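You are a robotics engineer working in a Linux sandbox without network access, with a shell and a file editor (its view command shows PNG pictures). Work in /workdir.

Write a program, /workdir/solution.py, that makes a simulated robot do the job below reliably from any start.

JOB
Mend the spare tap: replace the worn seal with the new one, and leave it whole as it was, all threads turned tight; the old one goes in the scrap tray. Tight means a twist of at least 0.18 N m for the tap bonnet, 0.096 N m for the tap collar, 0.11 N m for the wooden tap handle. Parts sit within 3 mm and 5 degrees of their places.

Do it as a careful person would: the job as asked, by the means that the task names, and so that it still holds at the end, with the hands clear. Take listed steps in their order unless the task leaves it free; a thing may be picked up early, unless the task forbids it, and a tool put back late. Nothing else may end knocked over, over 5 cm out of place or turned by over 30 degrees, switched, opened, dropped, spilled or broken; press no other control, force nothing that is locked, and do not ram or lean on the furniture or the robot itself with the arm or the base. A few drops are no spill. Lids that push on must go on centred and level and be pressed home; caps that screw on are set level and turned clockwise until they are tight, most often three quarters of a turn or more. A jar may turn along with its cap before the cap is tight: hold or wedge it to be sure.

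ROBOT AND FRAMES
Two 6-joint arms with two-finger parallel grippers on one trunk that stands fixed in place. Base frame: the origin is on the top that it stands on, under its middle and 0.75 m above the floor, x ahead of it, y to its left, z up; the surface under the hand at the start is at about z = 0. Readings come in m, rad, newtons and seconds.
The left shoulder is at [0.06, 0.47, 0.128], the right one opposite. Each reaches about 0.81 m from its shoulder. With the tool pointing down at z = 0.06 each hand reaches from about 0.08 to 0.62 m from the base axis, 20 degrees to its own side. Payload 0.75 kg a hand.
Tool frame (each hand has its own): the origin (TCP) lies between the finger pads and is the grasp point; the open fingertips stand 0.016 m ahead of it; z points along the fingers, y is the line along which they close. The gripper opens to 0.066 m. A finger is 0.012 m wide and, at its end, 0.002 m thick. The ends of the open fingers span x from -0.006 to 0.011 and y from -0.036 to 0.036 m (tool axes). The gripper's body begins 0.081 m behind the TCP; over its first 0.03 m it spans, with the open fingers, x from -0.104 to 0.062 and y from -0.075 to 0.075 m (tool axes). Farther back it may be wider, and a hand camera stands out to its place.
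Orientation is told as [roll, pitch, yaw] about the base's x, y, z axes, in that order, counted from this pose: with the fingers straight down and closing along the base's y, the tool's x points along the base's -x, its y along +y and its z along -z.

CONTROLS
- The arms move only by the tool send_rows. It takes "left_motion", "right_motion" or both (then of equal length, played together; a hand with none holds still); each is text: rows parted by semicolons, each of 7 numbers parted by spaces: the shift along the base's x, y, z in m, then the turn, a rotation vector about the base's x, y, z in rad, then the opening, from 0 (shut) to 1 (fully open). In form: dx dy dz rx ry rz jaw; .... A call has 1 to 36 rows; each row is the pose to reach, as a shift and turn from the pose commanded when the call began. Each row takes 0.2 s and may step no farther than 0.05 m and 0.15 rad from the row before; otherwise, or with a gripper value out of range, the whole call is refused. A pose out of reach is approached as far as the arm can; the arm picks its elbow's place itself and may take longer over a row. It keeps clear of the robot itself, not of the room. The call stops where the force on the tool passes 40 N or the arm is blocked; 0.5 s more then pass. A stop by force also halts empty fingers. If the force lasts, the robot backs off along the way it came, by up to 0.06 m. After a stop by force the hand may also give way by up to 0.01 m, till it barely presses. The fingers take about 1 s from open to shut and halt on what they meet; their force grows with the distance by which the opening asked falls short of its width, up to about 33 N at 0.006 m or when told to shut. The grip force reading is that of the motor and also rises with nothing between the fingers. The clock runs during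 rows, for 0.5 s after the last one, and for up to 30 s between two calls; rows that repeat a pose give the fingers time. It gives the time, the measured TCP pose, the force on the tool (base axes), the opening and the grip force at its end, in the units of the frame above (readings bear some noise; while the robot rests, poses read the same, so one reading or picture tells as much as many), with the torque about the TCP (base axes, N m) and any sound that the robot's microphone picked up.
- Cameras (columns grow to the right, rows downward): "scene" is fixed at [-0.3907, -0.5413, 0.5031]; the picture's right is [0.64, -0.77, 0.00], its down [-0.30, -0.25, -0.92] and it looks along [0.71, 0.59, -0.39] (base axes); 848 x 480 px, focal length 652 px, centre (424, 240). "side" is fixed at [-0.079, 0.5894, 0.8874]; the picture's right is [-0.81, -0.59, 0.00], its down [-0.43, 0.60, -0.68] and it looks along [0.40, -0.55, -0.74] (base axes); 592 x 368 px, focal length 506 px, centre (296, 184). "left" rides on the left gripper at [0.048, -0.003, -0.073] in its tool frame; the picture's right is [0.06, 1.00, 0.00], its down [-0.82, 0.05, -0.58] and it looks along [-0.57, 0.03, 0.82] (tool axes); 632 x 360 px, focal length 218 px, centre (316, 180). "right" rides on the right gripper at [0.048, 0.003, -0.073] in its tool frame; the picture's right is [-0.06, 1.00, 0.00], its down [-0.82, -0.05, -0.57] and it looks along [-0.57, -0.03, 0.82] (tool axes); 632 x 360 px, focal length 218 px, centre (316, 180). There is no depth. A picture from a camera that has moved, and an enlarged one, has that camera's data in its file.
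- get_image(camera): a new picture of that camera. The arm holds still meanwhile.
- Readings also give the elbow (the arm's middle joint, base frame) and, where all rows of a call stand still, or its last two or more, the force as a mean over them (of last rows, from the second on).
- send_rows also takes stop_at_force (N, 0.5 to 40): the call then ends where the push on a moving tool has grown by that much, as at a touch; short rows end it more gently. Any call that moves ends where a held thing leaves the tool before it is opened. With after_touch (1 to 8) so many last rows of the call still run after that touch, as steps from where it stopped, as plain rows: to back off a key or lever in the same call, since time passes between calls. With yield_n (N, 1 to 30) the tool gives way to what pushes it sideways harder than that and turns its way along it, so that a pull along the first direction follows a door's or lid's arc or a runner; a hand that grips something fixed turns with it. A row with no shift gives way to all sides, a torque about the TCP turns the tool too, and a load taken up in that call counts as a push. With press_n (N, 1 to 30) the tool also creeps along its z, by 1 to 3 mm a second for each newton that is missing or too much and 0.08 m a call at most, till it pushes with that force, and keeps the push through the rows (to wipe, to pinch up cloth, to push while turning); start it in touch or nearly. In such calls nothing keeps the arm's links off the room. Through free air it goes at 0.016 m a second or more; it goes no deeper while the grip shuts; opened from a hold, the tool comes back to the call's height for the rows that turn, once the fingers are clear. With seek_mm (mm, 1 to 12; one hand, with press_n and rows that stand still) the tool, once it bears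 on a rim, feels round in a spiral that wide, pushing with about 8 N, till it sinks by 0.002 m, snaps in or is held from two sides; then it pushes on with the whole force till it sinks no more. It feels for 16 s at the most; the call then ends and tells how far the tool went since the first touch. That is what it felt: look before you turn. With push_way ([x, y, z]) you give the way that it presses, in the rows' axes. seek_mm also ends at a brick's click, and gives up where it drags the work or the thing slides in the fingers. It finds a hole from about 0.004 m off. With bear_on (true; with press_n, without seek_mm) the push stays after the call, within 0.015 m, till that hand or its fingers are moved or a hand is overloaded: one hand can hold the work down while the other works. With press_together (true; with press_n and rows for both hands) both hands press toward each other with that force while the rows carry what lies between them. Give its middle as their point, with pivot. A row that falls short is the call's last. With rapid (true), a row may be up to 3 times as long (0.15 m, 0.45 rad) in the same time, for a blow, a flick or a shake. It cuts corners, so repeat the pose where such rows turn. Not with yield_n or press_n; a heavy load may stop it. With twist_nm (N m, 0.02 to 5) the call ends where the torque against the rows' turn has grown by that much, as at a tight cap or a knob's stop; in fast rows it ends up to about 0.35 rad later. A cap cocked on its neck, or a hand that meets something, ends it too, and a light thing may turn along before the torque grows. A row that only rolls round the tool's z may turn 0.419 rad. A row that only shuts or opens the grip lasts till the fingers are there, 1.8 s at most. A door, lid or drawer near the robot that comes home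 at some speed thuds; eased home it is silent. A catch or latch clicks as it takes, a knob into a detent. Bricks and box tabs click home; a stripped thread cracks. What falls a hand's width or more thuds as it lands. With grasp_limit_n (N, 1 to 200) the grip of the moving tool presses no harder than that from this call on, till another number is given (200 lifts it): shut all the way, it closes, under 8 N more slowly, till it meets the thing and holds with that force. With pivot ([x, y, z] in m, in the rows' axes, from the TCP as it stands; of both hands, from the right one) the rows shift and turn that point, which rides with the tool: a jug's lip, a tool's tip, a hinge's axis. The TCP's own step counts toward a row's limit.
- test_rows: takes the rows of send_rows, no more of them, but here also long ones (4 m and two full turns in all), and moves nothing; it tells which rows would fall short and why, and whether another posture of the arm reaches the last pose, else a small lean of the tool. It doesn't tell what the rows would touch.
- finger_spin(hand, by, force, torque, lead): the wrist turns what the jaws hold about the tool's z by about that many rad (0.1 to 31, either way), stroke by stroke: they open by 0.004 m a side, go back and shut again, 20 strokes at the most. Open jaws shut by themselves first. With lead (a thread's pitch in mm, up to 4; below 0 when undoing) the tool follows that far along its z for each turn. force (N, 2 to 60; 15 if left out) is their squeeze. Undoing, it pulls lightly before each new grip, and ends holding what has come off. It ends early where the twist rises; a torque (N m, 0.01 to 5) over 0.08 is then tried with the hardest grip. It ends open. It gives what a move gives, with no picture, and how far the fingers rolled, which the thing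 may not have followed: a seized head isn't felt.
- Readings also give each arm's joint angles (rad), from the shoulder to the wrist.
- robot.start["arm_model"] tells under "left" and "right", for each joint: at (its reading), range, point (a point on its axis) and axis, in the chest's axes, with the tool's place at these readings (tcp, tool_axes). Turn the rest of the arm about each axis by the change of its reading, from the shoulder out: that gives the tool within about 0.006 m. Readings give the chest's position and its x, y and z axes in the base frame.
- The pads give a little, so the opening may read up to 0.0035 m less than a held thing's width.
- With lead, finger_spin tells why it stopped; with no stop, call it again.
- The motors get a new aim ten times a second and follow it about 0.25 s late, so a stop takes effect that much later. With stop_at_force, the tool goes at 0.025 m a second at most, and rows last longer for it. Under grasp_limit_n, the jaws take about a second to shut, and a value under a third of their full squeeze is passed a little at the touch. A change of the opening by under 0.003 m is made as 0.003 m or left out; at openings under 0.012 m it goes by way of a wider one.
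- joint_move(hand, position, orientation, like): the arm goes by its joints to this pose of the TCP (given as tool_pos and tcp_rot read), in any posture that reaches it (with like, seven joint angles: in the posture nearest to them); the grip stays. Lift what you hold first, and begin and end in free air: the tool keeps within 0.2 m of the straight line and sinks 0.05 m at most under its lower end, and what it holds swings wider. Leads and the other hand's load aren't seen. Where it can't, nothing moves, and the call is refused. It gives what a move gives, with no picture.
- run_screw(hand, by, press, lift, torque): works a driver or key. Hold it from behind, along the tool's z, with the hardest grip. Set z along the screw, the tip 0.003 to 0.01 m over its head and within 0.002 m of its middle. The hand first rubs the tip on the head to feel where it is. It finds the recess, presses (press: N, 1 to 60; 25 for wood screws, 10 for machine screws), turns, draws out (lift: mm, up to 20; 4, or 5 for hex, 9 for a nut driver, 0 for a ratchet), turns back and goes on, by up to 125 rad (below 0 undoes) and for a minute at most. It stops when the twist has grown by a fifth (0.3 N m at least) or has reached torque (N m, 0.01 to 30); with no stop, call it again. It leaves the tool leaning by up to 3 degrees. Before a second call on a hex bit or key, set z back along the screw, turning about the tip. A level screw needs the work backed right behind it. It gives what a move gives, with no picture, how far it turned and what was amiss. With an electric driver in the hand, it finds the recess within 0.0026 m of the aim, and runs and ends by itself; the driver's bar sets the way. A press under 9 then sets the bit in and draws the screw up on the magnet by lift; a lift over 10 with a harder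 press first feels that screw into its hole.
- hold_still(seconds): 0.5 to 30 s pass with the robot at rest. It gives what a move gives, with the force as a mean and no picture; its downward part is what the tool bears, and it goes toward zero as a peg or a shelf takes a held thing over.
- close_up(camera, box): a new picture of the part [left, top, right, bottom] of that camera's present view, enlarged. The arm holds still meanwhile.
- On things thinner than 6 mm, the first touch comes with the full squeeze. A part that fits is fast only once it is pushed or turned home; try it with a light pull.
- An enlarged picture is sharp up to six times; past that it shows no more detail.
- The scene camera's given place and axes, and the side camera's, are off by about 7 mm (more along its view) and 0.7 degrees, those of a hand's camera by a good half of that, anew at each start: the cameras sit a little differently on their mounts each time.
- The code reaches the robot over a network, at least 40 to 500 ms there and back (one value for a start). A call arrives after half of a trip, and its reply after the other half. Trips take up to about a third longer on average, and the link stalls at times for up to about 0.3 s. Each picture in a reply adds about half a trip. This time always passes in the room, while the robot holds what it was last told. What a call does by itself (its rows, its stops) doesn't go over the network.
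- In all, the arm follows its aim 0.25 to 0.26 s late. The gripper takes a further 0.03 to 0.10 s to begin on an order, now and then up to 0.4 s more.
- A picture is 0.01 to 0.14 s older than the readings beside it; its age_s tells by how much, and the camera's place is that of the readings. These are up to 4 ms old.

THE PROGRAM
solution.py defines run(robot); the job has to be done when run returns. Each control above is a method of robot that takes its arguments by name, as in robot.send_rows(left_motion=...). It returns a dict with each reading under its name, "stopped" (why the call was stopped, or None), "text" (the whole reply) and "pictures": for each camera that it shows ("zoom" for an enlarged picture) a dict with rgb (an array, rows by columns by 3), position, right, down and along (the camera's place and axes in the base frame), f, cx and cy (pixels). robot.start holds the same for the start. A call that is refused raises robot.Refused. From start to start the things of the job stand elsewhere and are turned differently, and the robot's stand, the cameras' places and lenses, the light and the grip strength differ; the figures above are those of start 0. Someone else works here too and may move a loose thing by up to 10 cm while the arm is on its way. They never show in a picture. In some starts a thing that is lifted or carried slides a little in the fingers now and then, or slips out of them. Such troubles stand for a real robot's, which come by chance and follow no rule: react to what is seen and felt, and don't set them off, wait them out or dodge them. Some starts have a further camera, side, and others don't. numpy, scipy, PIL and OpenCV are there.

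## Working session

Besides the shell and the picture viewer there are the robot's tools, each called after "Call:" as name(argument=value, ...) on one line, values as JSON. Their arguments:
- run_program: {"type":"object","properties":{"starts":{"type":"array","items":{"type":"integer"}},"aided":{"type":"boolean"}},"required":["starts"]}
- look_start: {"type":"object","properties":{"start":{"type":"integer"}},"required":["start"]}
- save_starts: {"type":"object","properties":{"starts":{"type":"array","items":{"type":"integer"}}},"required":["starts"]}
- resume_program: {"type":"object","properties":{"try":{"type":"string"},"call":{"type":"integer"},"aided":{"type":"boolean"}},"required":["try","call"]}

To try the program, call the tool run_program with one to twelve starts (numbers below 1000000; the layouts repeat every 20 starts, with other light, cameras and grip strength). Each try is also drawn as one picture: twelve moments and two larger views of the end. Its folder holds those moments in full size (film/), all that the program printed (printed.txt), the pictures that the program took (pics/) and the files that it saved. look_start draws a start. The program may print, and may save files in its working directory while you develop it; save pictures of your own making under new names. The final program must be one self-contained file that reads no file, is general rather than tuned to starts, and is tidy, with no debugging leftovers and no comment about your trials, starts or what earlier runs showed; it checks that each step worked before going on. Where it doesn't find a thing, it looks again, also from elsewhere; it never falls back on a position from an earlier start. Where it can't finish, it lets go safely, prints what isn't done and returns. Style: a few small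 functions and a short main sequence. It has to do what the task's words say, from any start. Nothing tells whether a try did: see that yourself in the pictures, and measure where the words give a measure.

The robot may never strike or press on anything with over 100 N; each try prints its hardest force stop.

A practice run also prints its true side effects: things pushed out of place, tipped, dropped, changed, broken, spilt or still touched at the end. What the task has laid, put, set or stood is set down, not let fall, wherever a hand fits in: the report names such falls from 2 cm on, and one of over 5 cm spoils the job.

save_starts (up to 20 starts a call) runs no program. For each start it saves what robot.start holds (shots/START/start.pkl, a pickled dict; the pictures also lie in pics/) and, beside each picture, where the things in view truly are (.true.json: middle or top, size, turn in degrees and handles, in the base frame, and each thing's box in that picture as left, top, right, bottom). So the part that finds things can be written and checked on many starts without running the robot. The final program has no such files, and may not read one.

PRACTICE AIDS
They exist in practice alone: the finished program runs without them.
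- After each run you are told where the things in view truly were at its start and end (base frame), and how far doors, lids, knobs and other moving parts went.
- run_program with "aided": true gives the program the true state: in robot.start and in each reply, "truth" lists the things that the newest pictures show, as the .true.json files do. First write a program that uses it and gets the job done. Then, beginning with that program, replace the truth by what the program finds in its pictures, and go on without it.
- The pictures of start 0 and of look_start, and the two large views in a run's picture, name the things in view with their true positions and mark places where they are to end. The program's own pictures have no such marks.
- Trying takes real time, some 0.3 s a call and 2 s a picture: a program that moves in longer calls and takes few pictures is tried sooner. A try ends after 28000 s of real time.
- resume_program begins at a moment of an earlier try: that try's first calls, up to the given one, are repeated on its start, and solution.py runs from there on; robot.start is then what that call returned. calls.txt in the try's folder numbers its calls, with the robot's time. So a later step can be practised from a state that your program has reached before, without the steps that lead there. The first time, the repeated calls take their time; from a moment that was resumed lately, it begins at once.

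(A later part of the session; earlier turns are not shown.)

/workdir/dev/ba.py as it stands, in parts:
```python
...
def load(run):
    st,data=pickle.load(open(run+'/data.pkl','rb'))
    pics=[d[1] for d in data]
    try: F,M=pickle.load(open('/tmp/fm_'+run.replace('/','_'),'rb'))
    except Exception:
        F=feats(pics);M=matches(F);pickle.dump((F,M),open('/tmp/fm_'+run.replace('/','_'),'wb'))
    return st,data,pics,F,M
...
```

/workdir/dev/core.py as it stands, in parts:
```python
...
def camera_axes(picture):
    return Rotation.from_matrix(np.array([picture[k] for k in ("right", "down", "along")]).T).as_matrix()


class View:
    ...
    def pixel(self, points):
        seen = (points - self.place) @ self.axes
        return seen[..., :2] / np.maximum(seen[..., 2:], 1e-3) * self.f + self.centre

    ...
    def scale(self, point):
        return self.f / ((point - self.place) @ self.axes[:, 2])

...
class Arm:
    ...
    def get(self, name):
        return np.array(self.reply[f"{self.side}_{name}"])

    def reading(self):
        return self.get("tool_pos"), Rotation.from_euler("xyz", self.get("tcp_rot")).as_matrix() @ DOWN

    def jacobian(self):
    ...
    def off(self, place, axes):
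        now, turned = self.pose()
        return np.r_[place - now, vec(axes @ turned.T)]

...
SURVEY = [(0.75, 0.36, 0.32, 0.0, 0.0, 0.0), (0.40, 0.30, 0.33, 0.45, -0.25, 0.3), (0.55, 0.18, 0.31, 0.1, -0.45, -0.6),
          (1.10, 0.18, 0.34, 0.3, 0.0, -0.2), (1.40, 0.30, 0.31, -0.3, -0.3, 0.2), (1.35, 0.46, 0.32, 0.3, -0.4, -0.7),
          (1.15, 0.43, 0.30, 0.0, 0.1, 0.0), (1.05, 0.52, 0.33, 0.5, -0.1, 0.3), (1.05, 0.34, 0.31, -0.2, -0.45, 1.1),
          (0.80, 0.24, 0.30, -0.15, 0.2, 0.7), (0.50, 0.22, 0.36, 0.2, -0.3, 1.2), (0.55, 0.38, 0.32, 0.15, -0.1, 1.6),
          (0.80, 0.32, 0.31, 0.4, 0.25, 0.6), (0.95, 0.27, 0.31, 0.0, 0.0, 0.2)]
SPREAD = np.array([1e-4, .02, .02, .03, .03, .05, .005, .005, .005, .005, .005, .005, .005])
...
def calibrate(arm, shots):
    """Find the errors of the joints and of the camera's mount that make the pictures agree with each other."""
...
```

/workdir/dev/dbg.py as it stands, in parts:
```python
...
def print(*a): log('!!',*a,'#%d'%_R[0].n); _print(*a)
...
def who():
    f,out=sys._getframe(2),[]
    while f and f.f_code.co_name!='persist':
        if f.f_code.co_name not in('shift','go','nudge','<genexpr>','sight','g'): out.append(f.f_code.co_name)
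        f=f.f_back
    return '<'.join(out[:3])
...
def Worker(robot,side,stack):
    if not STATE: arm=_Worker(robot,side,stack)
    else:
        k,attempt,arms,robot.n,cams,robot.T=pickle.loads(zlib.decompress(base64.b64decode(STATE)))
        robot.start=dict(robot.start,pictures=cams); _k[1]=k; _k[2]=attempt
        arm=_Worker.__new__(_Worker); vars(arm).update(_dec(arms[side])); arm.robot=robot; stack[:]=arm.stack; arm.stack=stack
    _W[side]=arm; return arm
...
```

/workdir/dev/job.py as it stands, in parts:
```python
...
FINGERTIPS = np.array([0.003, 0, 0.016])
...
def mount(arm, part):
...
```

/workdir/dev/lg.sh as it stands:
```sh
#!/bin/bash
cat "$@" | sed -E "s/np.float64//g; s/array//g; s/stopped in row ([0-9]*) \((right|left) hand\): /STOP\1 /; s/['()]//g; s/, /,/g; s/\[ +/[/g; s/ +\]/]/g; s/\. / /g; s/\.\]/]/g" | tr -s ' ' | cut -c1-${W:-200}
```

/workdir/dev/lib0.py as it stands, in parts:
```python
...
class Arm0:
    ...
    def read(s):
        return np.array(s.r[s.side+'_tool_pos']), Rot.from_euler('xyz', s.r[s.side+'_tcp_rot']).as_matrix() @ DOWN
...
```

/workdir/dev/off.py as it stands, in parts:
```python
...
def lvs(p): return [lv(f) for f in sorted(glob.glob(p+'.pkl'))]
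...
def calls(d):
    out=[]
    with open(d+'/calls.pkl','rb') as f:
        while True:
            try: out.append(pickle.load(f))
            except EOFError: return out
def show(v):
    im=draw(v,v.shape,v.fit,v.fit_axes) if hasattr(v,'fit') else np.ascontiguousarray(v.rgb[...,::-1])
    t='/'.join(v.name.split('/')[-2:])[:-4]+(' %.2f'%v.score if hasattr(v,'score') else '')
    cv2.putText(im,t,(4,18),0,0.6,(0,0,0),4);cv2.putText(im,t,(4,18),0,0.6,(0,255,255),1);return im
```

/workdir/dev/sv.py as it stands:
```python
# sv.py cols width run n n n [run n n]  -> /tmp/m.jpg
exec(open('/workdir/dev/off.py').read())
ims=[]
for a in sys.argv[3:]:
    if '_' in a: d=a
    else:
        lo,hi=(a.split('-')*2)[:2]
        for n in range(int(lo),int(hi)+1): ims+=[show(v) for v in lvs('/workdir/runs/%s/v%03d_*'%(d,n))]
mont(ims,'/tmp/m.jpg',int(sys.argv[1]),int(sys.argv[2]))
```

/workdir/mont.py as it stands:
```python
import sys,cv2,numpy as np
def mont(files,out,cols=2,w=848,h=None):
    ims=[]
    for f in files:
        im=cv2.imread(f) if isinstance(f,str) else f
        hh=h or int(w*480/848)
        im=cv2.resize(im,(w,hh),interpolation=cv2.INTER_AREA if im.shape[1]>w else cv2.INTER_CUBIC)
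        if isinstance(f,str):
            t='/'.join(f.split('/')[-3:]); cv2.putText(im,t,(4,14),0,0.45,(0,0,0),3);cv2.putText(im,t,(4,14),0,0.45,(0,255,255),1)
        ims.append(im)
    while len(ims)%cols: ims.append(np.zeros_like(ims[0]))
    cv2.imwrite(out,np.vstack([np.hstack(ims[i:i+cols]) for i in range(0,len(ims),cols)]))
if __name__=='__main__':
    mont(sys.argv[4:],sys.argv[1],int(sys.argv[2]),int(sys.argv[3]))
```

```bash
cd /workdir; awk '/^== park_collar/,0' runs/026_start100/log.txt | grep -v sweep | awk '/picked/,0' | W=165 dev/lg.sh | head -50
```

```text
 picked stand [217,-88,76] -87.0/0 collar [217,-89,169] -39.0/1
 travel<set_down<park #183 p [212 -88.8 203.5] t [0.2 0.3] gap 22.1 F [0.8 -0.2 -1.7] T -0.02 q6 -2.49 
 roll<travel<set_down #184 p [212 -88.6 205.7] t [0.2 0.4] gap 22.1 F [0.4 0.7 -1.8] T 0.01 q6 -0.01 
 travel<set_down<park #185 p [153.9 -235.6 216.2] t [0.6 1.5] gap 0.0 F [-0.1 -1 -1] T 0.02 q6 0.06 STOP6 the held thing left the tool; the comma heard: thud
!! collar: the held thing left the tool #185
 grip<let_go<let_go #186 p [153.7 -235.5 216.2] t [0.5 1.5] gap 43.5 F [-0.6 -0.5 -1.8] T -0.02 q6 0.06 
 travel<home<let_go #187 p [153.5 -235.8 317.6] t [-0.1 -0.3] gap 43.5 F [-0.1 -2.8 -3] T 0.0 q6 0.05 
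 travel<home<let_go #188 p [312.8 -470 320.1] t [-0.1 -0.2] gap 43.5 F [-2.3 0.4 -2.3] T -0.02 q6 0.05 
 travel<home<let_go #189 p [285.2 -469.8 323] t [0.5 -0.1] gap 43.5 F [2 0.7 2.8] T -0.04 q6 0.05 
 overlook<find_tap<take_stock #218 p [212.3 -259.9 312.7] t [0.3 36.9] gap 43.5 F [2 1.4 3] T 0.0 q6 -0.49 
 overlook<find_tap<take_stock #220 p [96.3 -214.7 302.9] t [24.7 25.3] gap 43.5 F [1.5 -1.6 -2.9] T 0.07 q6 0.60 
 fit v028 find_tap [214.6 -87.4 -2.3] d [-0.2 0.1 1] s 0.54 tool [61.8 -35.9 352.5] 
 fit v030 find_tap [214.6 -87.4 -2.3] d [-0.2 0.2 0.9] s 0.31 tool [61.8 -35.9 352.5] 
 fit v032 find_tap [217.6 -89.9 133] d [3 -2.5 -0.6] s 0.02 tool [-14.4 3 247.7] 
 stock [worn seal,washer,bonnet] [0.2146 -0.0874 -0.0033] None
 roll<travel<home #222 p [96.3 -214.9 303.1] t [24.7 25.1] gap 43.5 F [0.1 -1.8 -2] T -0.03 q6 0.00 
 travel<home<find_loose #223 p [95.6 -219.4 324] t [0.9 0.1] gap 43.5 F [-0.4 -2.8 -3.1] T -0.01 q6 0.06 
 travel<home<find_loose #224 p [311.6 -466.2 319.8] t [-0.5 0.2] gap 43.5 F [-1.3 0.1 -2.5] T 0.02 q6 0.07 
 travel<home<find_loose #225 p [286.9 -469.9 321.3] t [0.4 0.2] gap 43.5 F [3.9 0.3 1.7] T 0.03 q6 0.06 
 overlook<find_loose<pick #226 p [185 -324.5 314] t [-7.5 10.5] gap 43.5 F [0.3 0 1.8] T 0.01 q6 -0.38 
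 overlook<find_loose<pick #228 p [81 -272.9 304.3] t [12.2 -0.1] gap 43.5 F [0.8 -1.6 -2.5] T 0.02 q6 0.50 
 fit v034 find_loose [156.3 -254.1 -3.3] d [0.3 -0.1 -15.3] s 0.76 tool [-15.9 -8 326.2] 
 grip<approach<pick #230 p [81.3 -272.3 305] t [12.4 -0.2] gap 43.5 F [0.9 -1.4 -3.4] T 0.04 q6 0.50 
 roll<travel<approach #231 p [81.3 -272 304.3] t [12.2 -0.4] gap 43.5 F [-0.6 -1.3 -1.5] T 0.0 q6 -0.00 
 travel<approach<pick #232 p [116.5 -230.6 211.1] t [0.6 0.1] gap 43.5 F [-0.6 0.1 0.9] T 0.03 q6 0.25 
 travel<approach<pick #233 p [117 -236.4 70] t [0.2 0.3] gap 43.5 F [-0.4 0.1 2.2] T 0.0 q6 0.25 
 fit v035 approach [155.8 -254.9 -3] d [-0.5 -0.8 0.3] s 0.70 tool [0.7 -42.5 73.1] 
 approach<pick<pick #236 p [156.9 -252 54.1] t [-0.1 -0.2] gap 43.5 F [-0.1 0.5 1.9] T 0.04 q6 0.06 
 fit v037 approach [155.5 -255.1 -2] d [-0.3 -0.2 1] s 0.68 tool [2.9 0.3 56.2] 
 approach<pick<pick #238 p [157.5 -249.8 23] t [0 0.3] gap 43.5 F [-0.7 -0.5 5.3] T -0.03 q6 0.07 STOP3 the force on the tool passed its limit 
!! collar: the force on the tool passed its limit at 44 N the readings are from after the stop #238
 grip<let_go<let_go #239 p [157.5 -249.8 23] t [0 0.3] gap 43.5 F [-1.4 -0.6 -0.2] T -0.03 q6 0.07 
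 travel<home<let_go #240 p [156.2 -246.3 197.2] t [-0.5 -0.3] gap 43.5 F [0.8 -0.4 -1.3] T -0.05 q6 0.07 
 travel<home<let_go #241 p [164.6 -240 323] t [0.3 0.4] gap 43.5 F [-0.1 -2.4 -3] T -0.01 q6 0.04 
 travel<home<let_go #242 p [312.7 -469.5 321.4] t [-0.2 -0] gap 43.5 F [-1.9 -0.3 -3.1] T -0.01 q6 0.05 
 travel<home<let_go #243 p [285.9 -469.2 321.9] t [0.7 0] gap 43.5 F [1.9 -1 2.5] T 0.03 q6 0.07 
 overlook<find_tap<take_stock #272 p [213.1 -258.2 311.5] t [-0.1 37.1] gap 43.5 F [2.2 1 1.7] T -0.05 q6 -0.50 
 overlook<find_tap<take_stock #274 p [94.5 -212.2 303.4] t [24.4 25.4] gap 43.5 F [0.7 -0.9 -1.7] T 0.04 q6 0.60 
 fit v039 find_tap [214.4 -88 -1.6] d [-0.2 -0.6 1.6] s 0.53 tool [63.1 -37.7 349.3] 
 fit v041 find_tap [214.5 -87.8 -1.7] d [-0.1 -0.4 1.5] s 0.33 tool [63 -37.7 349.5] 
 fit v043 find_tap [215.9 -90.9 135.6] d [1.5 -2.9 1.4] s 0.04 tool [-13.4 3.5 243.1] 
 stock [worn seal,washer,bonnet] [0.2144 -0.088 -0.0033] None
 roll<travel<home #276 p [95.7 -212 304] t [24.8 25.3] gap 43.5 F [-0.8 0 0] T -0.05 q6 0.00 
 travel<home<find_loose #277 p [93.4 -222.1 323.7] t [0.9 0.1] gap 43.5 F [-0.9 -1.3 -2.8] T 0.0 q6 0.06 
 travel<home<find_loose #278 p [310.7 -468.2 321.4] t [-0.7 0.3] gap 43.5 F [-1.6 0 -2.5] T -0.01 q6 0.06 
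 travel<home<find_loose #279 p [286.1 -469.4 321.5] t [0.4 0] gap 43.5 F [2.4 -0.3 2] T 0.0 q6 0.06 
 overlook<find_loose<pick #280 p [52.7 -671.1 305.9] t [11.7 0.8] gap 43.5 F [-0.2 2.1 -2.3] T 0.0 q6 -0.38 
 overlook<find_loose<pick #282 p [168.2 -637.7 309.4] t [-10.6 -4.1] gap 43.5 F [-0.7 1.2 -3] T 0.04 q6 0.47 
 fit v045 find_loose [108.3 -696 -3.3] d [-9.7 -18 -15.3] s 0.05 tool [-25.9 -16.5 314.1] 
 overlook<find_loose<pick #284 p [185.5 -317.9 311.7] t [-8 10.2] gap 43.5 F [-1.8 -1.2 -3.2] T 0.03 q6 -0.35 
```

```bash
cd /workdir; python3 dev/sv.py 2 650 026_start100 33-35 37; python3 - <<'E'
exec(open('/workdir/dev/off.py').read())
a=cv2.imread('/tmp/m.jpg'); b=cv2.imread(sorted(glob.glob('/workdir/runs/026_start100/film/*'))[-1])
print(b.shape, sorted(glob.glob('/workdir/runs/026_start100/film/*'))[-1])
E
```

```text
(400, 640, 3) /workdir/runs/026_start100/film/11_523s.png
```

View /tmp/m.jpg

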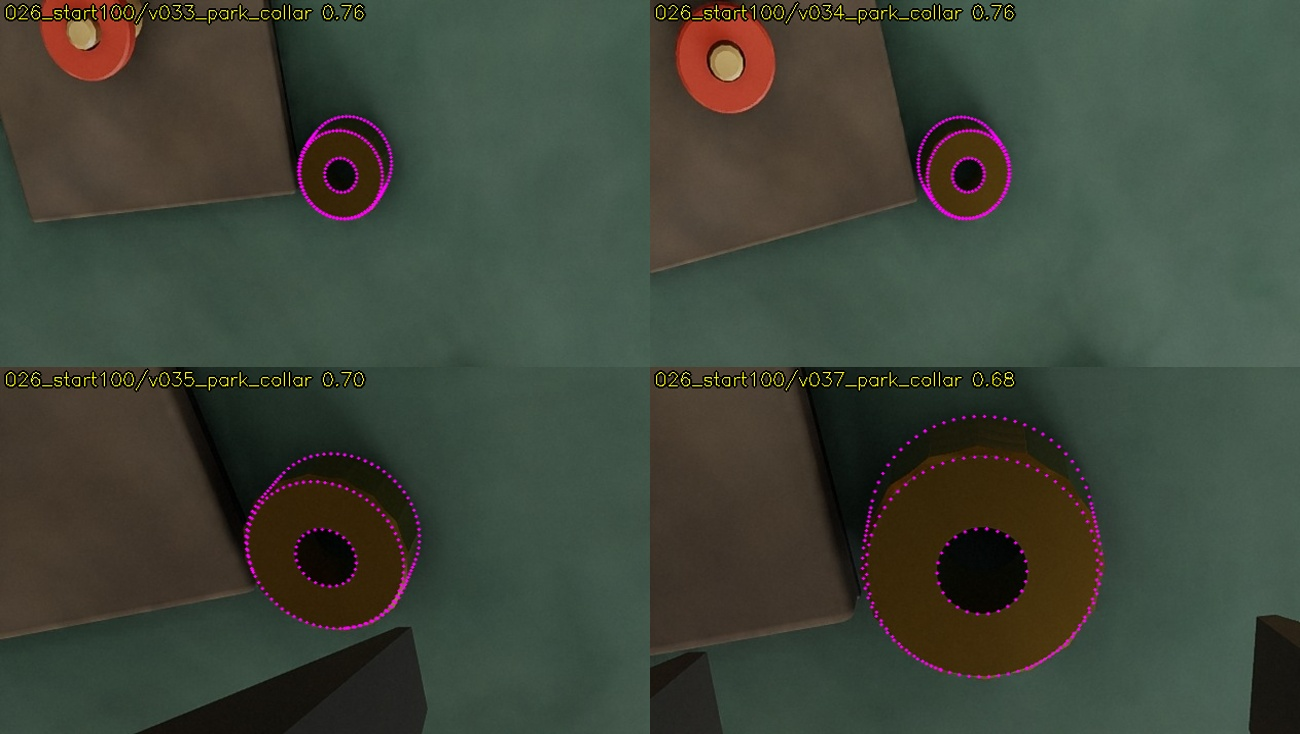

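```bash
cd /workdir; awk '/^== mount_seal/,0' runs/026_start102/log.txt | grep -E 'fit|!!' | W=150 dev/lg.sh | head -16; echo; awk '/^== park_washer/,0' runs/026_start110/log.txt | grep -v sweep | W=165 dev/lg.sh | head -32
```

```text
 fit v063 find_loose [242.7 -347.8 26.2] d [-5.3 8.2 14.2] s 0.76 tool [-7.5 10.1 299.5] 
 fit v065 find_loose [302 -752.7 23.6] d [-18 -2.7 11.6] s 0.14 tool [-11.6 -33.4 321.8] 
 fit v067 find_loose [327.6 -736.2 -2.1] d [13.6 -16.2 -14.1] s 0.12 tool [-12.6 -18.7 365.3] 
 fit v069 find_loose [554.7 -296 -5.1] d [12.7 -2 -17.1] s 0.30 tool [-10.6 -12.2 361] 
 fit v071 find_loose [328.2 -736.5 -3] d [-15.8 -14.5 -15] s 0.13 tool [0.2 -38.3 349.2] 
 fit v073 find_loose [371.5 -735.1 0.6] d [15.5 14.9 -11.4] s 0.11 tool [-0.8 5.7 354.2] 
!! new seal: not found #485
 fit v075 find_tap [259.7 -78.2 4.1] d [-0.3 -1.9 2.8] s 0.47 tool [58.7 -49 339.4] 
 fit v077 find_tap [260 -77.2 -3.3] d [-0 -0.9 -4.6] s 0.35 tool [62 -51.2 345.7] 
 fit v079 find_tap [258.5 -80.5 113.1] d [-1.2 -2.3 -3] s 0.21 tool [-0.2 -12.1 255.4] 
 fit v081 find_loose [242.9 -347.8 25.4] d [-3.1 6.2 13.4] s 0.76 tool [-13.6 7.1 295.2] 
 fit v083 find_loose [326.9 -735.7 0.8] d [4.9 14.3 -11.2] s 0.15 tool [-0.8 -12.5 352.3] 
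 fit v085 find_loose [329.9 -738.2 -5.1] d [13.9 -18.2 -17.1] s 0.13 tool [-13.7 -12.9 367.4] 
 fit v087 find_loose [534 -481.8 27.5] d [-4 4.2 15.5] s 0.19 tool [-9.8 1.6 328.5] 
 fit v089 find_loose [548.8 -488.4 -5.1] d [-17.2 9.6 -17.1] s 0.15 tool [18.9 -7 348.8] 
 fit v091 find_loose [552.4 -296.5 -3.2] d [8.4 -2.5 -15.2] s 0.29 tool [-5.1 -14.5 360.1] 

== park_washer call 320 t 408.3
 grip<approach<pick #321 p [280.8 -537.6 20.8] t [0.5 -0.1] gap 41.5 F [1.5 -0.5 -1.1] T -0.04 q6 0.03 
 travel<approach<pick #322 p [280.8 -539.7 199.4] t [-0.5 -0.5] gap 41.5 F [-0.6 -0.5 -2] T -0.03 q6 0.07 
 travel<approach<pick #323 p [296.8 -542.9 207.8] t [0.4 -0.4] gap 41.5 F [-2.7 0.8 -1.6] T -0.05 q6 0.05 
 travel<approach<pick #324 p [190.2 -240.6 203.8] t [-0.3 -0.5] gap 41.5 F [-0.6 -2.6 -1.6] T 0.03 q6 0.03 
 travel<approach<pick #325 p [282.2 -67.5 205] t [0 0.5] gap 41.5 F [-2.3 -4.8 -2.4] T 0.0 q6 0.13 
 fit v043 approach [316.7 -98.4 7.1] d [-0.4 0.3 2.5] s 0.67 tool [9.6 -46.6 198.6] 
 fit v044 approach [316.8 -98.6 124.5] d [0 -0.2 -0.6] s 0.56 tool [9 -46.2 81.5] 
 approach<pick<pick #329 p [321.4 -94.8 186.3] t [-0.5 -0.7] gap 41.5 F [3 4.5 1.3] T -0.01 q6 0.05 
 fit v046 approach [316.9 -98.7 124.1] d [0.2 -0 -0.4] s 0.50 tool [5.4 1.3 62.4] 
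 settle<approach<pick #331 p [319.5 -96.5 188.5] t [-0.3 -0.3] gap 41.5 F [3.3 5.3 1.1] T -0.03 q6 0.04 
 approach<pick<pick #332 p [317.4 -97 145.3] t [0.6 0.4] gap 41.5 F [2.1 3.2 1.3] T -0.01 q6 0.03 
 grip<clasp<pick #333 p [317.3 -97 145.1] t [0.6 0.4] gap 32.5 F [1.4 1.8 0.8] T 0.01 q6 0.03 
 settle<centre<clasp #334 p [317.4 -96.7 144.4] t [0.6 0.3] gap 32.5 F [-3.1 -3.8 -1] T 0.02 q6 0.04 
 settle<centre<clasp #335 p [318.3 -95.3 142.2] t [0.1 0.1] gap 32.5 F [-3.4 -4.6 -0.3] T 0.05 q6 0.04 
 settle<centre<clasp #336 p [318.7 -95.5 142.3] t [0.1 0.1] gap 32.5 F [-0.6 -0.4 -1.1] T 0.01 q6 0.04 
 fit v047 centre [316.9 -99 124.1] d [-0.1 -0.3 0] s 0.53 tool [4.4 -0.4 18.3] 
 grip<clasp<pick #338 p [319.8 -96.3 142.2] t [0.1 0.1] gap 7.5 F [-1.2 -2.6 -0.8] T 0.01 q6 0.04 
!! washer: the fingers are empty #338
 grip<let_go<let_go #339 p [319.8 -96.2 142.4] t [0.1 0.1] gap 42.5 F [-1.4 -1.9 -0.9] T 0.0 q6 0.04 
 travel<home<let_go #340 p [320.8 -95 200.1] t [-0.2 -0.3] gap 42.5 F [-0.5 -1.2 -1.2] T -0.04 q6 0.05 
 travel<home<let_go #341 p [206.1 -262 330.5] t [0.5 1] gap 42.5 F [2.1 2.4 2.2] T -0.01 q6 0.06 
 travel<home<let_go #342 p [298 -484.4 318.9] t [-0.7 0.2] gap 42.5 F [-2.3 1.4 -2] T 0.0 q6 -0.03 
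 travel<home<let_go #343 p [287.2 -471.5 322.2] t [0.6 0] gap 42.5 F [2.5 -0.5 1.3] T 0.03 q6 0.03 
 overlook<find_tap<take_stock #372 p [276.9 -268.5 312.9] t [8.8 32.6] gap 42.5 F [3 1.3 1.8] T 0.02 q6 -0.40 
 overlook<find_tap<take_stock #374 p [172.8 -182 318.4] t [29.2 23.7] gap 42.5 F [0.4 -1.8 -2.1] T 0.04 q6 0.48 
 fit v049 find_tap [317.3 -98.8 10.7] d [0.1 -0.1 6.1] s 0.49 tool [36.5 -12.3 346.7] 
 fit v051 find_tap [316.9 -99.6 5.4] d [-0.2 -0.9 0.8] s 0.64 tool [40.1 -13.9 350.5] 
 fit v053 find_tap [316.9 -99.3 123.1] d [-0.1 0.3 -0.2] s 0.67 tool [-22.8 16.4 255.6] 
 stock [worn seal,washer] [0.3169 -0.0996 0.0046] None
 grip<approach<pick #376 p [173.5 -181 319.2] t [29.5 23.5] gap 42.5 F [-0.4 -1.1 -0.9] T 0.05 q6 0.48 
 roll<travel<approach #377 p [173.7 -181.8 319.1] t [29.5 23.4] gap 42.5 F [0 -2.6 -2.6] T 0.08 q6 0.01 
```

```bash
cd /workdir; awk '/^== park_washer/,0' runs/026_start109/log.txt | grep -E 'fit|!!|^==|^   (stock|picked|truth)|left the' | W=150 dev/lg.sh | awk '/picked/,0' | head -70
```

```text
 picked stand [209,-52,76] -114.0/0 washer [210,-53,162] -111.0/0
 travel<set_down<park #338 p [240 -435.1 60.7] t [0.2 0.2] gap 0.0 F [0.2 -0.9 1.8] T 0.02 q6 0.00 STOP5 the held thing left the tool; the comma
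!! washer: the held thing left the tool #338
 fit v046 find_tap [217.4 -54.6 0.4] d [-0.3 -1.1 1.4] s 0.49 tool [52.1 -24.1 353] 
 fit v048 find_tap [217.6 -53.4 -6.7] d [-0.2 0.1 -5.8] s 0.40 tool [55.1 -25.7 359.4] 
 fit v050 find_tap [215.8 -57.2 115.4] d [-1.7 -2.6 -3] s 0.26 tool [-8 8.4 260.5] 
 stock [worn seal] [0.2174 -0.0546 -0.001] None
 fit v052 find_loose [115.1 -610.5 -4] d [-10.9 5.5 -16] s 0.04 tool [-11.3 8.5 320.4] 
 fit v054 find_loose [553.3 -672.4 25.4] d [13.3 -14.4 13.4] s 0.08 tool [-36.7 1.3 338.1] 
 fit v056 find_loose [420.7 -721.5 -2.4] d [6.7 10.5 -14.4] s 0.18 tool [-7.3 28.3 357.3] 
 fit v058 find_loose [533.8 -482.9 26.7] d [7.8 1.1 14.7] s 0.20 tool [-24.1 14.5 332.4] 
 fit v060 find_loose [540.2 -489 0.4] d [-17.8 9 -11.6] s 0.16 tool [7.8 20.8 345.4] 
 fit v062 find_loose [206.9 -627.4 1.4] d [-5.1 20.6 -10.6] s 0.05 tool [10.7 26.5 319.4] 
!! washer: not found #402
 fit v064 find_tap [217.7 -54.4 -0.1] d [0.2 0.2 0.8] s 0.47 tool [55.1 -22 353.6] 
 fit v066 find_tap [217.7 -54.2 -0.5] d [0.3 0.4 0.5] s 0.37 tool [55.1 -22.1 354] 
 fit v068 find_tap [215.2 -56.3 115.5] d [-2.4 -1.9 -2.4] s 0.24 tool [-6.5 11 261.5] 
 stock [worn seal] [0.2177 -0.0544 -0.001] None
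 fit v070 find_loose [141.2 -625.8 -3.4] d [11.2 -3.8 -15.4] s 0.03 tool [-28.2 21.7 319] 
 fit v072 find_loose [556.8 -674.1 22.8] d [18.8 -18.1 10.8] s 0.09 tool [-46.3 -2.4 340.9] 
 fit v074 find_loose [422.9 -748.9 -3] d [16.9 -16.9 -15] s 0.18 tool [-27.3 12 365.7] 
 fit v076 find_loose [538.8 -485.1 19.9] d [12.8 -1.1 7.9] s 0.18 tool [-29.4 15.1 339.5] 
 fit v078 find_loose [545.1 -490.3 -5] d [-8.9 5.7 -17] s 0.17 tool [2.4 15.9 354.7] 
 fit v080 find_loose [208.3 -624.9 -0.2] d [-1.7 21.1 -12.2] s 0.05 tool [7.6 28.2 318.2] 
!! washer: not found #468
 fit v082 find_tap [217.7 -54.3 -0] d [0 0.1 0.9] s 0.46 tool [54.9 -24.3 355.8] 
 fit v084 find_tap [217.7 -54.3 -6] d [0 0.1 -5.1] s 0.37 tool [58.2 -26 360.5] 
 fit v086 find_tap [217.1 -57.3 115] d [-0.6 -3 -3] s 0.31 tool [-6.3 7.1 263.6] 
 stock [worn seal,washer] [0.2177 -0.0543 -0.001] None
 fit v087 approach [215.7 -54.2 -1.1] d [-2 0.2 -0.1] s 0.42 tool [5.8 -38.5 202] 
 fit v088 approach [217.1 -53.8 113.7] d [1.4 0.4 -3.2] s 0.47 tool [5 -40.3 87.3] 
 fit v090 approach [217.7 -53.9 111.8] d [0.6 -0.2 -1.8] s 0.39 tool [4 0.2 63.7] 
 fit v091 centre [217.4 -53.9 111.8] d [-0.3 0 0] s 0.47 tool [2.4 -0 16.9] 
 picked stand [209,-52,76] -114.0/0 washer [229,-419,3] -174.0/180
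 fit v092 in_hand [347.9 -395.1 45.5] d [1.1 -0.1 0.2] s 0.63 tool [2.1 -0.4 17.2] 
 fit v093 set_down [341.7 -395.1 1.9] d [-1.7 -0.5 3] s 0.49 tool [3.1 -0.2 14.3] 
 truth stand [209,-52,76] -114.0/0 washer [229,-419,3] -174.0/180
== scrap_seal call 556 t 9.2
 fit v095 find_tap [215.8 -51.6 0.2] d [-1.9 2.7 1.1] s 0.47 tool [60.3 -29.1 347.8] 
 fit v097 find_tap [216.1 -51.9 -7.3] d [-1.6 2.5 -6.4] s 0.38 tool [64.4 -30.7 353.9] 
 fit v099 find_tap [214.7 -48.6 109.2] d [-1.1 3 -3] s 0.22 tool [0.3 -3.9 260.4] 
 stock [] [0.2158 -0.0516 0.0002] [0.318 0.204 0.004]
 fit v101 find_loose [-65.6 -739.8 29.1] d [-15.6 10.2 17.1] s 0.09 tool [-77.3 -672.9 601.8] 
 fit v103 find_loose [-66 -741.1 23.9] d [-16 -21.1 11.9] s 0.13 tool [-80.1 -673.9 603.2] 
 fit v105 find_loose [-40.7 -669 1.3] d [9.3 21 -10.7] s 0.13 tool [-73.4 -591.9 594.3] 
 fit v107 find_loose [-33.3 -651.1 -4] d [16.7 8.9 -16] s 0.20 tool [-72.5 -567 594.3] 
 fit v109 find_loose [-71.1 -627.1 27.4] d [-21.1 2.9 15.4] s 0.28 tool [-26.4 -571.5 570.5] 
 fit v111 find_loose [-64 -615.1 29.1] d [-14 -15.1 17.1] s 0.25 tool [-28.3 -558.6 560.9] 
!! worn seal: not found #616
!! worn seal: row 1 steps farther than a row can; nothing moved #618
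!! worn seal: row 1 steps farther than a row can; nothing moved #620
!! worn seal: row 1 steps farther than a row can; nothing moved #622
!! worn seal: row 1 steps farther than a row can; nothing moved #624
 truth stand [209,-52,76] -114.0/0 new [245,-299,27] -106.0/0 worn [335,-393,3] -167.0/0
!! Not done: scrap the worn seal; mount the new seal; mount the washer; mount the bonnet; mount the collar; mount the handle #624
!! left arm: row 1 steps farther than a row can; nothing moved #626
!! left arm: row 1 steps farther than a row can; nothing moved #628
!! left arm: row 1 steps farther than a row can; nothing moved #630
!! left arm: row 1 steps farther than a row can; nothing moved #632
!! left arm: row 1 steps farther than a row can; nothing moved #634
== end 634
```

```bash
cd /workdir; python3 - <<'E'
exec(open('/workdir/dev/off.py').read())
ims=[show(v) for p in ('026_start102/v063*','026_start109/v086*','026_start110/v046*','026_start110/v047*') for v in lvs('runs/'+p)]
fs=sorted(glob.glob('runs/026_start109/map*right.png'),key=lambda f:int(f.split('map')[1].split('_')[0])); print(fs)
for f in fs[:2]: ims.append(cv2.imread(f)[::-1,::-1][:,130:].copy())
mont(ims,'/tmp/m.jpg',2,650)
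E
```

```text
['runs/026_start109/map43_right.png', 'runs/026_start109/map373_right.png', 'runs/026_start109/map439_right.png', 'runs/026_start109/map505_right.png']
```

View /tmp/m.jpg

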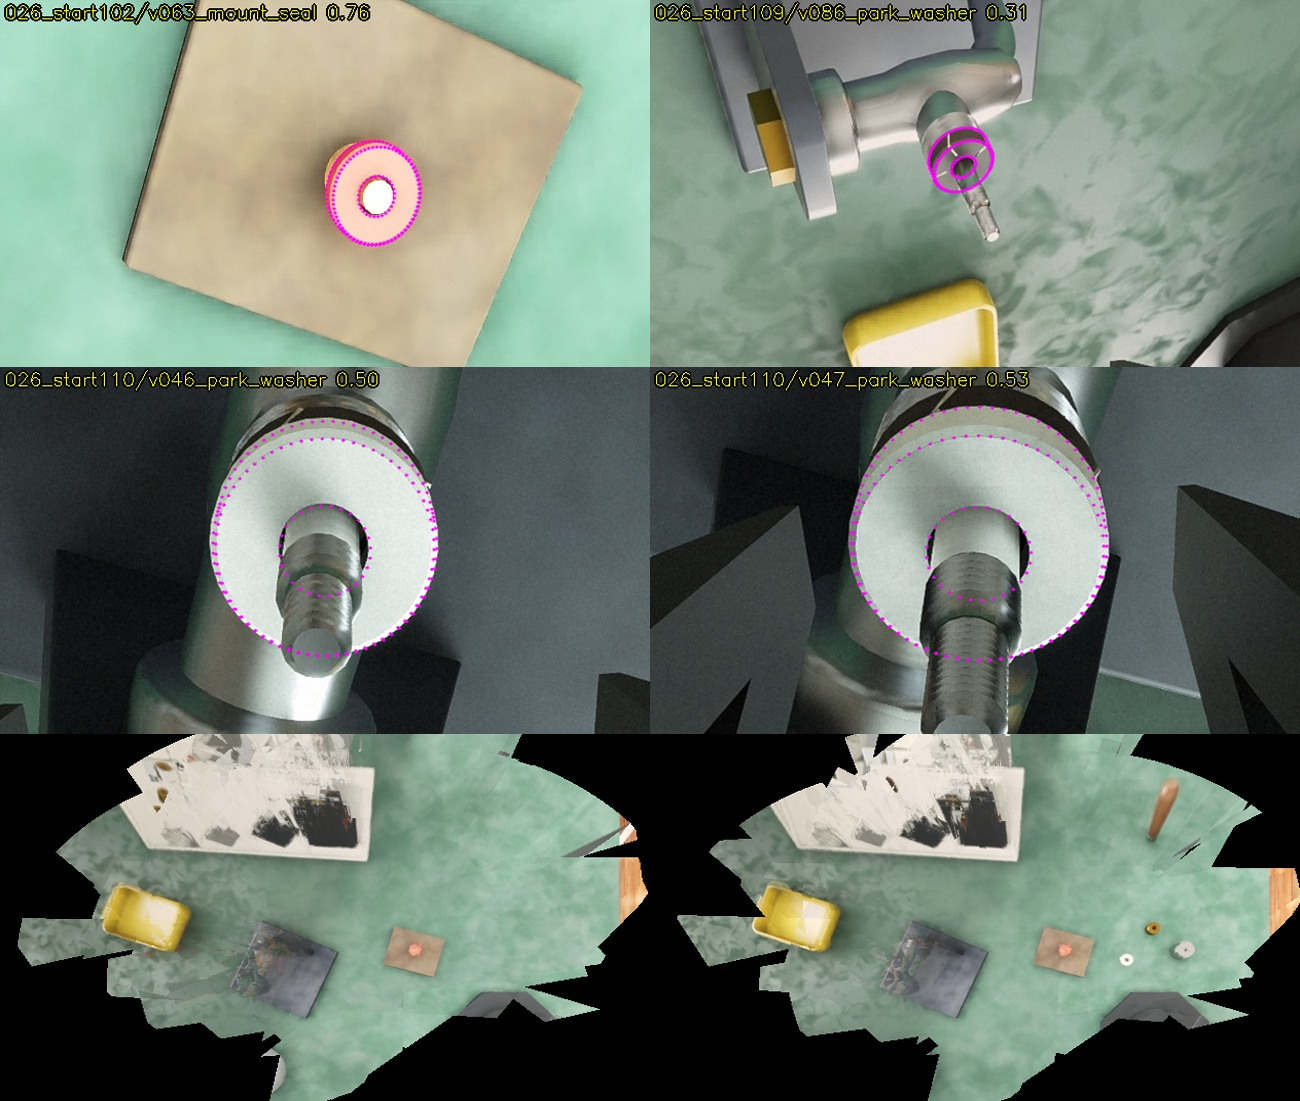

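```bash
cd /workdir; python3 - <<'E'
exec(open('/workdir/dev/off.py').read())
ims=[]
for s in (101,102,104,105,106,107,108,109,110,111):
    vs=[v for v in lvs('runs/026_start%d/v*park_washer'%s) if v.who.startswith('centre')]
    v=vs[0]; P,A=v.tool
    im=np.clip((v.rgb[...,::-1]/255.)**0.6*255,0,255).astype(np.uint8).copy()
    for sg in (-1,1):
        q=v.pixel(P+np.array([[-.0015,sg*v.gap/2,.016],[.0085,sg*v.gap/2,.016]])@A.T)
        cv2.line(im,tuple(q[0].round().astype(int).tolist()),tuple(q[1].round().astype(int).tolist()),(0,0,255),1)
    cv2.putText(im,'%d gap %.1f'%(s,v.gap*1000),(4,18),0,0.6,(0,255,255),1)
    print(s,((v.place-P)@A*1000).round(1),'px/mm %.1f'%(v.scale(P+A@FINGERTIPS)/1000),((v.fit-P)@A*1000).round(1))
    ims.append(im[60:300])
mont(ims,'/tmp/m.jpg',2,632)
E
```

```text
101 [ 46.6   0.4 -75.8] px/mm 10.7 [ 4.1 -0.8 17.8]
102 [ 44.4  -2.3 -72.1] px/mm 10.8 [ 2.9 -0.1 18.2]
104 [ 44.7   5.  -75.2] px/mm 10.7 [ 3.8  0.5 18.2]
105 [ 51.2   1.2 -72.2] px/mm 10.7 [ 3.1  0.7 18.6]
106 [ 51.3   1.2 -79.3] px/mm 10.6 [ 4. -1. 18.]
107 [ 46.3   3.3 -69.5] px/mm 10.7 [ 2.3  0.7 18.1]
108 [ 51.5   4.7 -80.8] px/mm 10.8 [ 3.  -1.  18.5]
109 [ 44.    3.9 -77.1] px/mm 10.9 [ 3.   0.7 18.4]
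110 [ 48.7   4.5 -76.5] px/mm 10.7 [ 4.4 -0.4 18.3]
111 [ 47.1   3.7 -72.5] px/mm 10.7 [ 2.9 -0.3 17.3]
```

View /tmp/m.jpg

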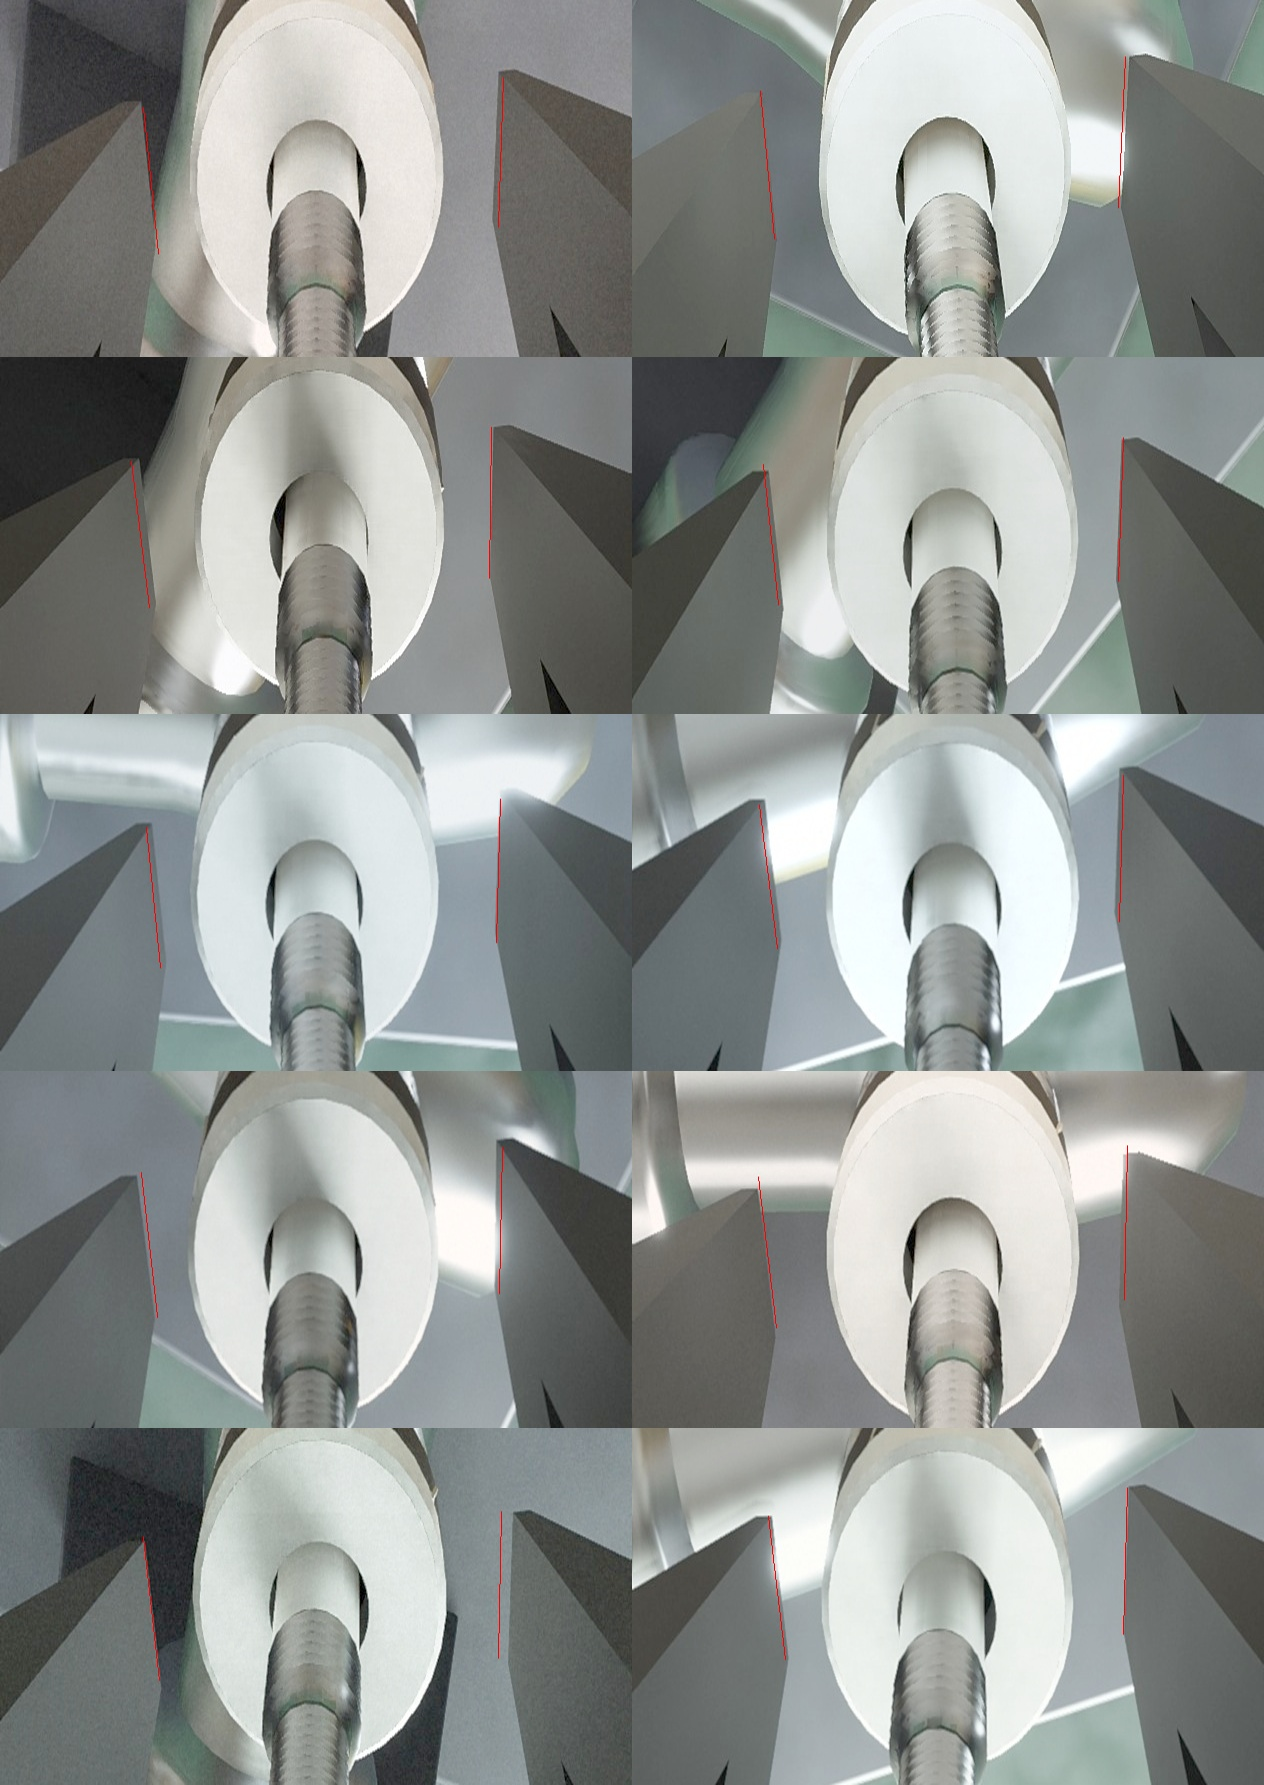

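```bash
cd /workdir; ls runs/026_start110/pics | head -8; ls runs/026_start110/pics | wc -l; cat runs/026_start110/pics/$(ls runs/026_start110/pics | grep json | sed -n 6p) | head -c 600; echo; sed -n 10,16p runs/026_start110/calls.txt | cut -c1-200; du -sh runs; df -h /workdir | tail -1; python3 - <<'E'
exec(open('/workdir/dev/off.py').read())
C=calls('runs/026_start109')
for n,k,kw,r in C:
    if 'out of reach' in r['text'] and n>560: print(n,r['stopped'],r['text'][:700]); break
print([ (n,k) for n,k,kw,r in C[8:16]])
E
```

```text
000_left.json
000_left.png
000_right.json
000_right.png
000_scene.json
000_scene.png
000_side.json
000_side.png
292
{"position": [0.2786, -0.3905, 0.3775], "right": [-0.2768, 0.8859, 0.3722], "down": [0.6321, -0.1238, 0.7649], "along": [0.7237, 0.447, -0.5258], "f": 217.8, "cx": 316.0, "cy": 180.0, "age_s": 0.035}
10 16.9 s send_rows
11 17.7 s send_rows
12 20.1 s send_rows
13 20.2 s get_image
14 21.9 s send_rows
15 22.0 s get_image
16 24.0 s send_rows
2.3G	runs
/dev/vda        252G  3.8G   78G   5% /
593 None clock: 831.3
left_tool_pos: [0.3018, 0.04, 0.3112]
left_tcp_rot: [-0.412, 0.129, -0.565]
left_force: [-2.1, 2.0, -0.8]
left_torque: [-0.06, -0.07, 0.05]
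left_finger_gap: 0.042
left_grasp_force: 0.0
left_joint angles: [0.888, 0.705, 0.0, 0.246, 0.51, 2.115, 0.634]
left_elbow: [0.2111, 0.284, 0.318]
left hand out of reach, approached as far as the arm can: row 15 (row 15: the arm is stretched; short by 0.014 m and 0.017 rad)
right_tool_pos: [0.2729, -0.4726, 0.3266]
right_tcp_rot: [0.005, 0.021, -0.012]
right_force: [0.3, 0.0, 1.1]
right_torque: [0.0, 0.0, 0.0]
right_finger_gap: 0.0423
right_grasp_force: 0.0
right_joint angles: [-0.017, -0.412, 0.0, 1.644, 0.005, 1.93, -0.003]
right_elbow: [-0
[(9, 'send_rows'), (10, 'send_rows'), (11, 'send_rows'), (12, 'send_rows'), (13, 'get_image'), (14, 'send_rows'), (15, 'get_image'), (16, 'send_rows')]
```

```bash
cd /workdir; ls runs/026_start110/pics | sed -n 9,14p; cat >> dev/off.py <<'E'
class _Rb: pass
def picture(d,name):
    p=json.load(open('%s/pics/%s.json'%(d,name))); p['rgb']=cv2.imread('%s/pics/%s.png'%(d,name))[...,::-1].copy(); return p
def sweeps(d):
    """[(arm, shots, first call)] for each sweep of a run"""
    rb=_Rb(); rb.start=pickle.load(open('/workdir/shots/0/start.pkl','rb')); rb.start=dict(rb.start,pictures={s:picture(d,'000_'+s) for s in('left','right')})
    names=sorted((f.split('/')[-1][:-5] for f in glob.glob(d+'/pics/*.json') if '/000_' not in f),key=lambda s:int(s.split('_')[0]))
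    C=calls(d); out=[]; cur=[]; i=0; arms={}
    for n,k,kw,r in C:
        if k=='send_rows': last=r
        if k in('get_image','close_up'):
            name=names[i]; i+=1
            if k=='get_image':
                if cur and n!=cur[-1][0]+2: cur=[]
                cur.append((n,kw['camera'],name,last))
                if len(cur)==len(SURVEY): out.append(cur); cur=[]
    res=[]
    for cur in out:
        side=cur[0][1]; shots=[]
        if side not in arms: arms[side]=Worker(rb,side,[])
        arm=arms[side]
        for n,_,name,r in cur:
            arm.reply=r; p=picture(d,name)
            if not shots and not hasattr(arm,'m0'):
                place,axes=arm.reading(); arm.mount=arm.m0=axes.T@(p['position']-place),axes.T@camera_axes(p)
            shots.append((p,arm.jacobian()))
        res.append((arm,shots,cur[0][0],arm.get('finger_gap')))
    return res
E
python3 - <<'E'
exec(open('/workdir/dev/off.py').read())
ims=[]
for s in (110,104):
    S=sweeps('runs/026_start%d'%s); print([(a.side,n,g) for a,_,n,g in S])
    arm,shots,n,g=S[0]; print(arm.mount[0])
    t=time.time(); calibrate(arm,shots); print(time.time()-t,(arm.errors/SPREAD).round(1))
    m=np.mean([p['rgb'] for p,_ in shots],0).astype(np.uint8)
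    ims+=[cv2.resize(m[90:210,150:490,::-1],None,fx=4,fy=4,interpolation=cv2.INTER_CUBIC)]
mont(ims,'/tmp/m.jpg',1,1360)
E
```

```text
016_right.json
016_right.png
019_right.json
019_right.png
021_right.json
021_right.png
[('right', 13, array(0.066)), ('right', 345, array(0.0425)), ('right', 402, array(0.0425)), ('right', 452, array(0.0425)), ('right', 506, array(0.0425))]
[ 0.0476  0.0033 -0.0728]
2.418247699737549 [ 0.  -0.1  0.2 -1.9 -1.8 -0.8  0.1  0.3 -0.8  0.9 -0.5 -2.2 -1.3]
[('right', 12, array(0.066)), ('left', 355, array(0.042))]
[ 0.0472  0.0033 -0.0731]
2.0155715942382812 [-0.  -0.2  0.2  1.9 -0.9  0.5 -0.5  0.4 -0.5 -0.6 -0.6  0.6  0.1]
```

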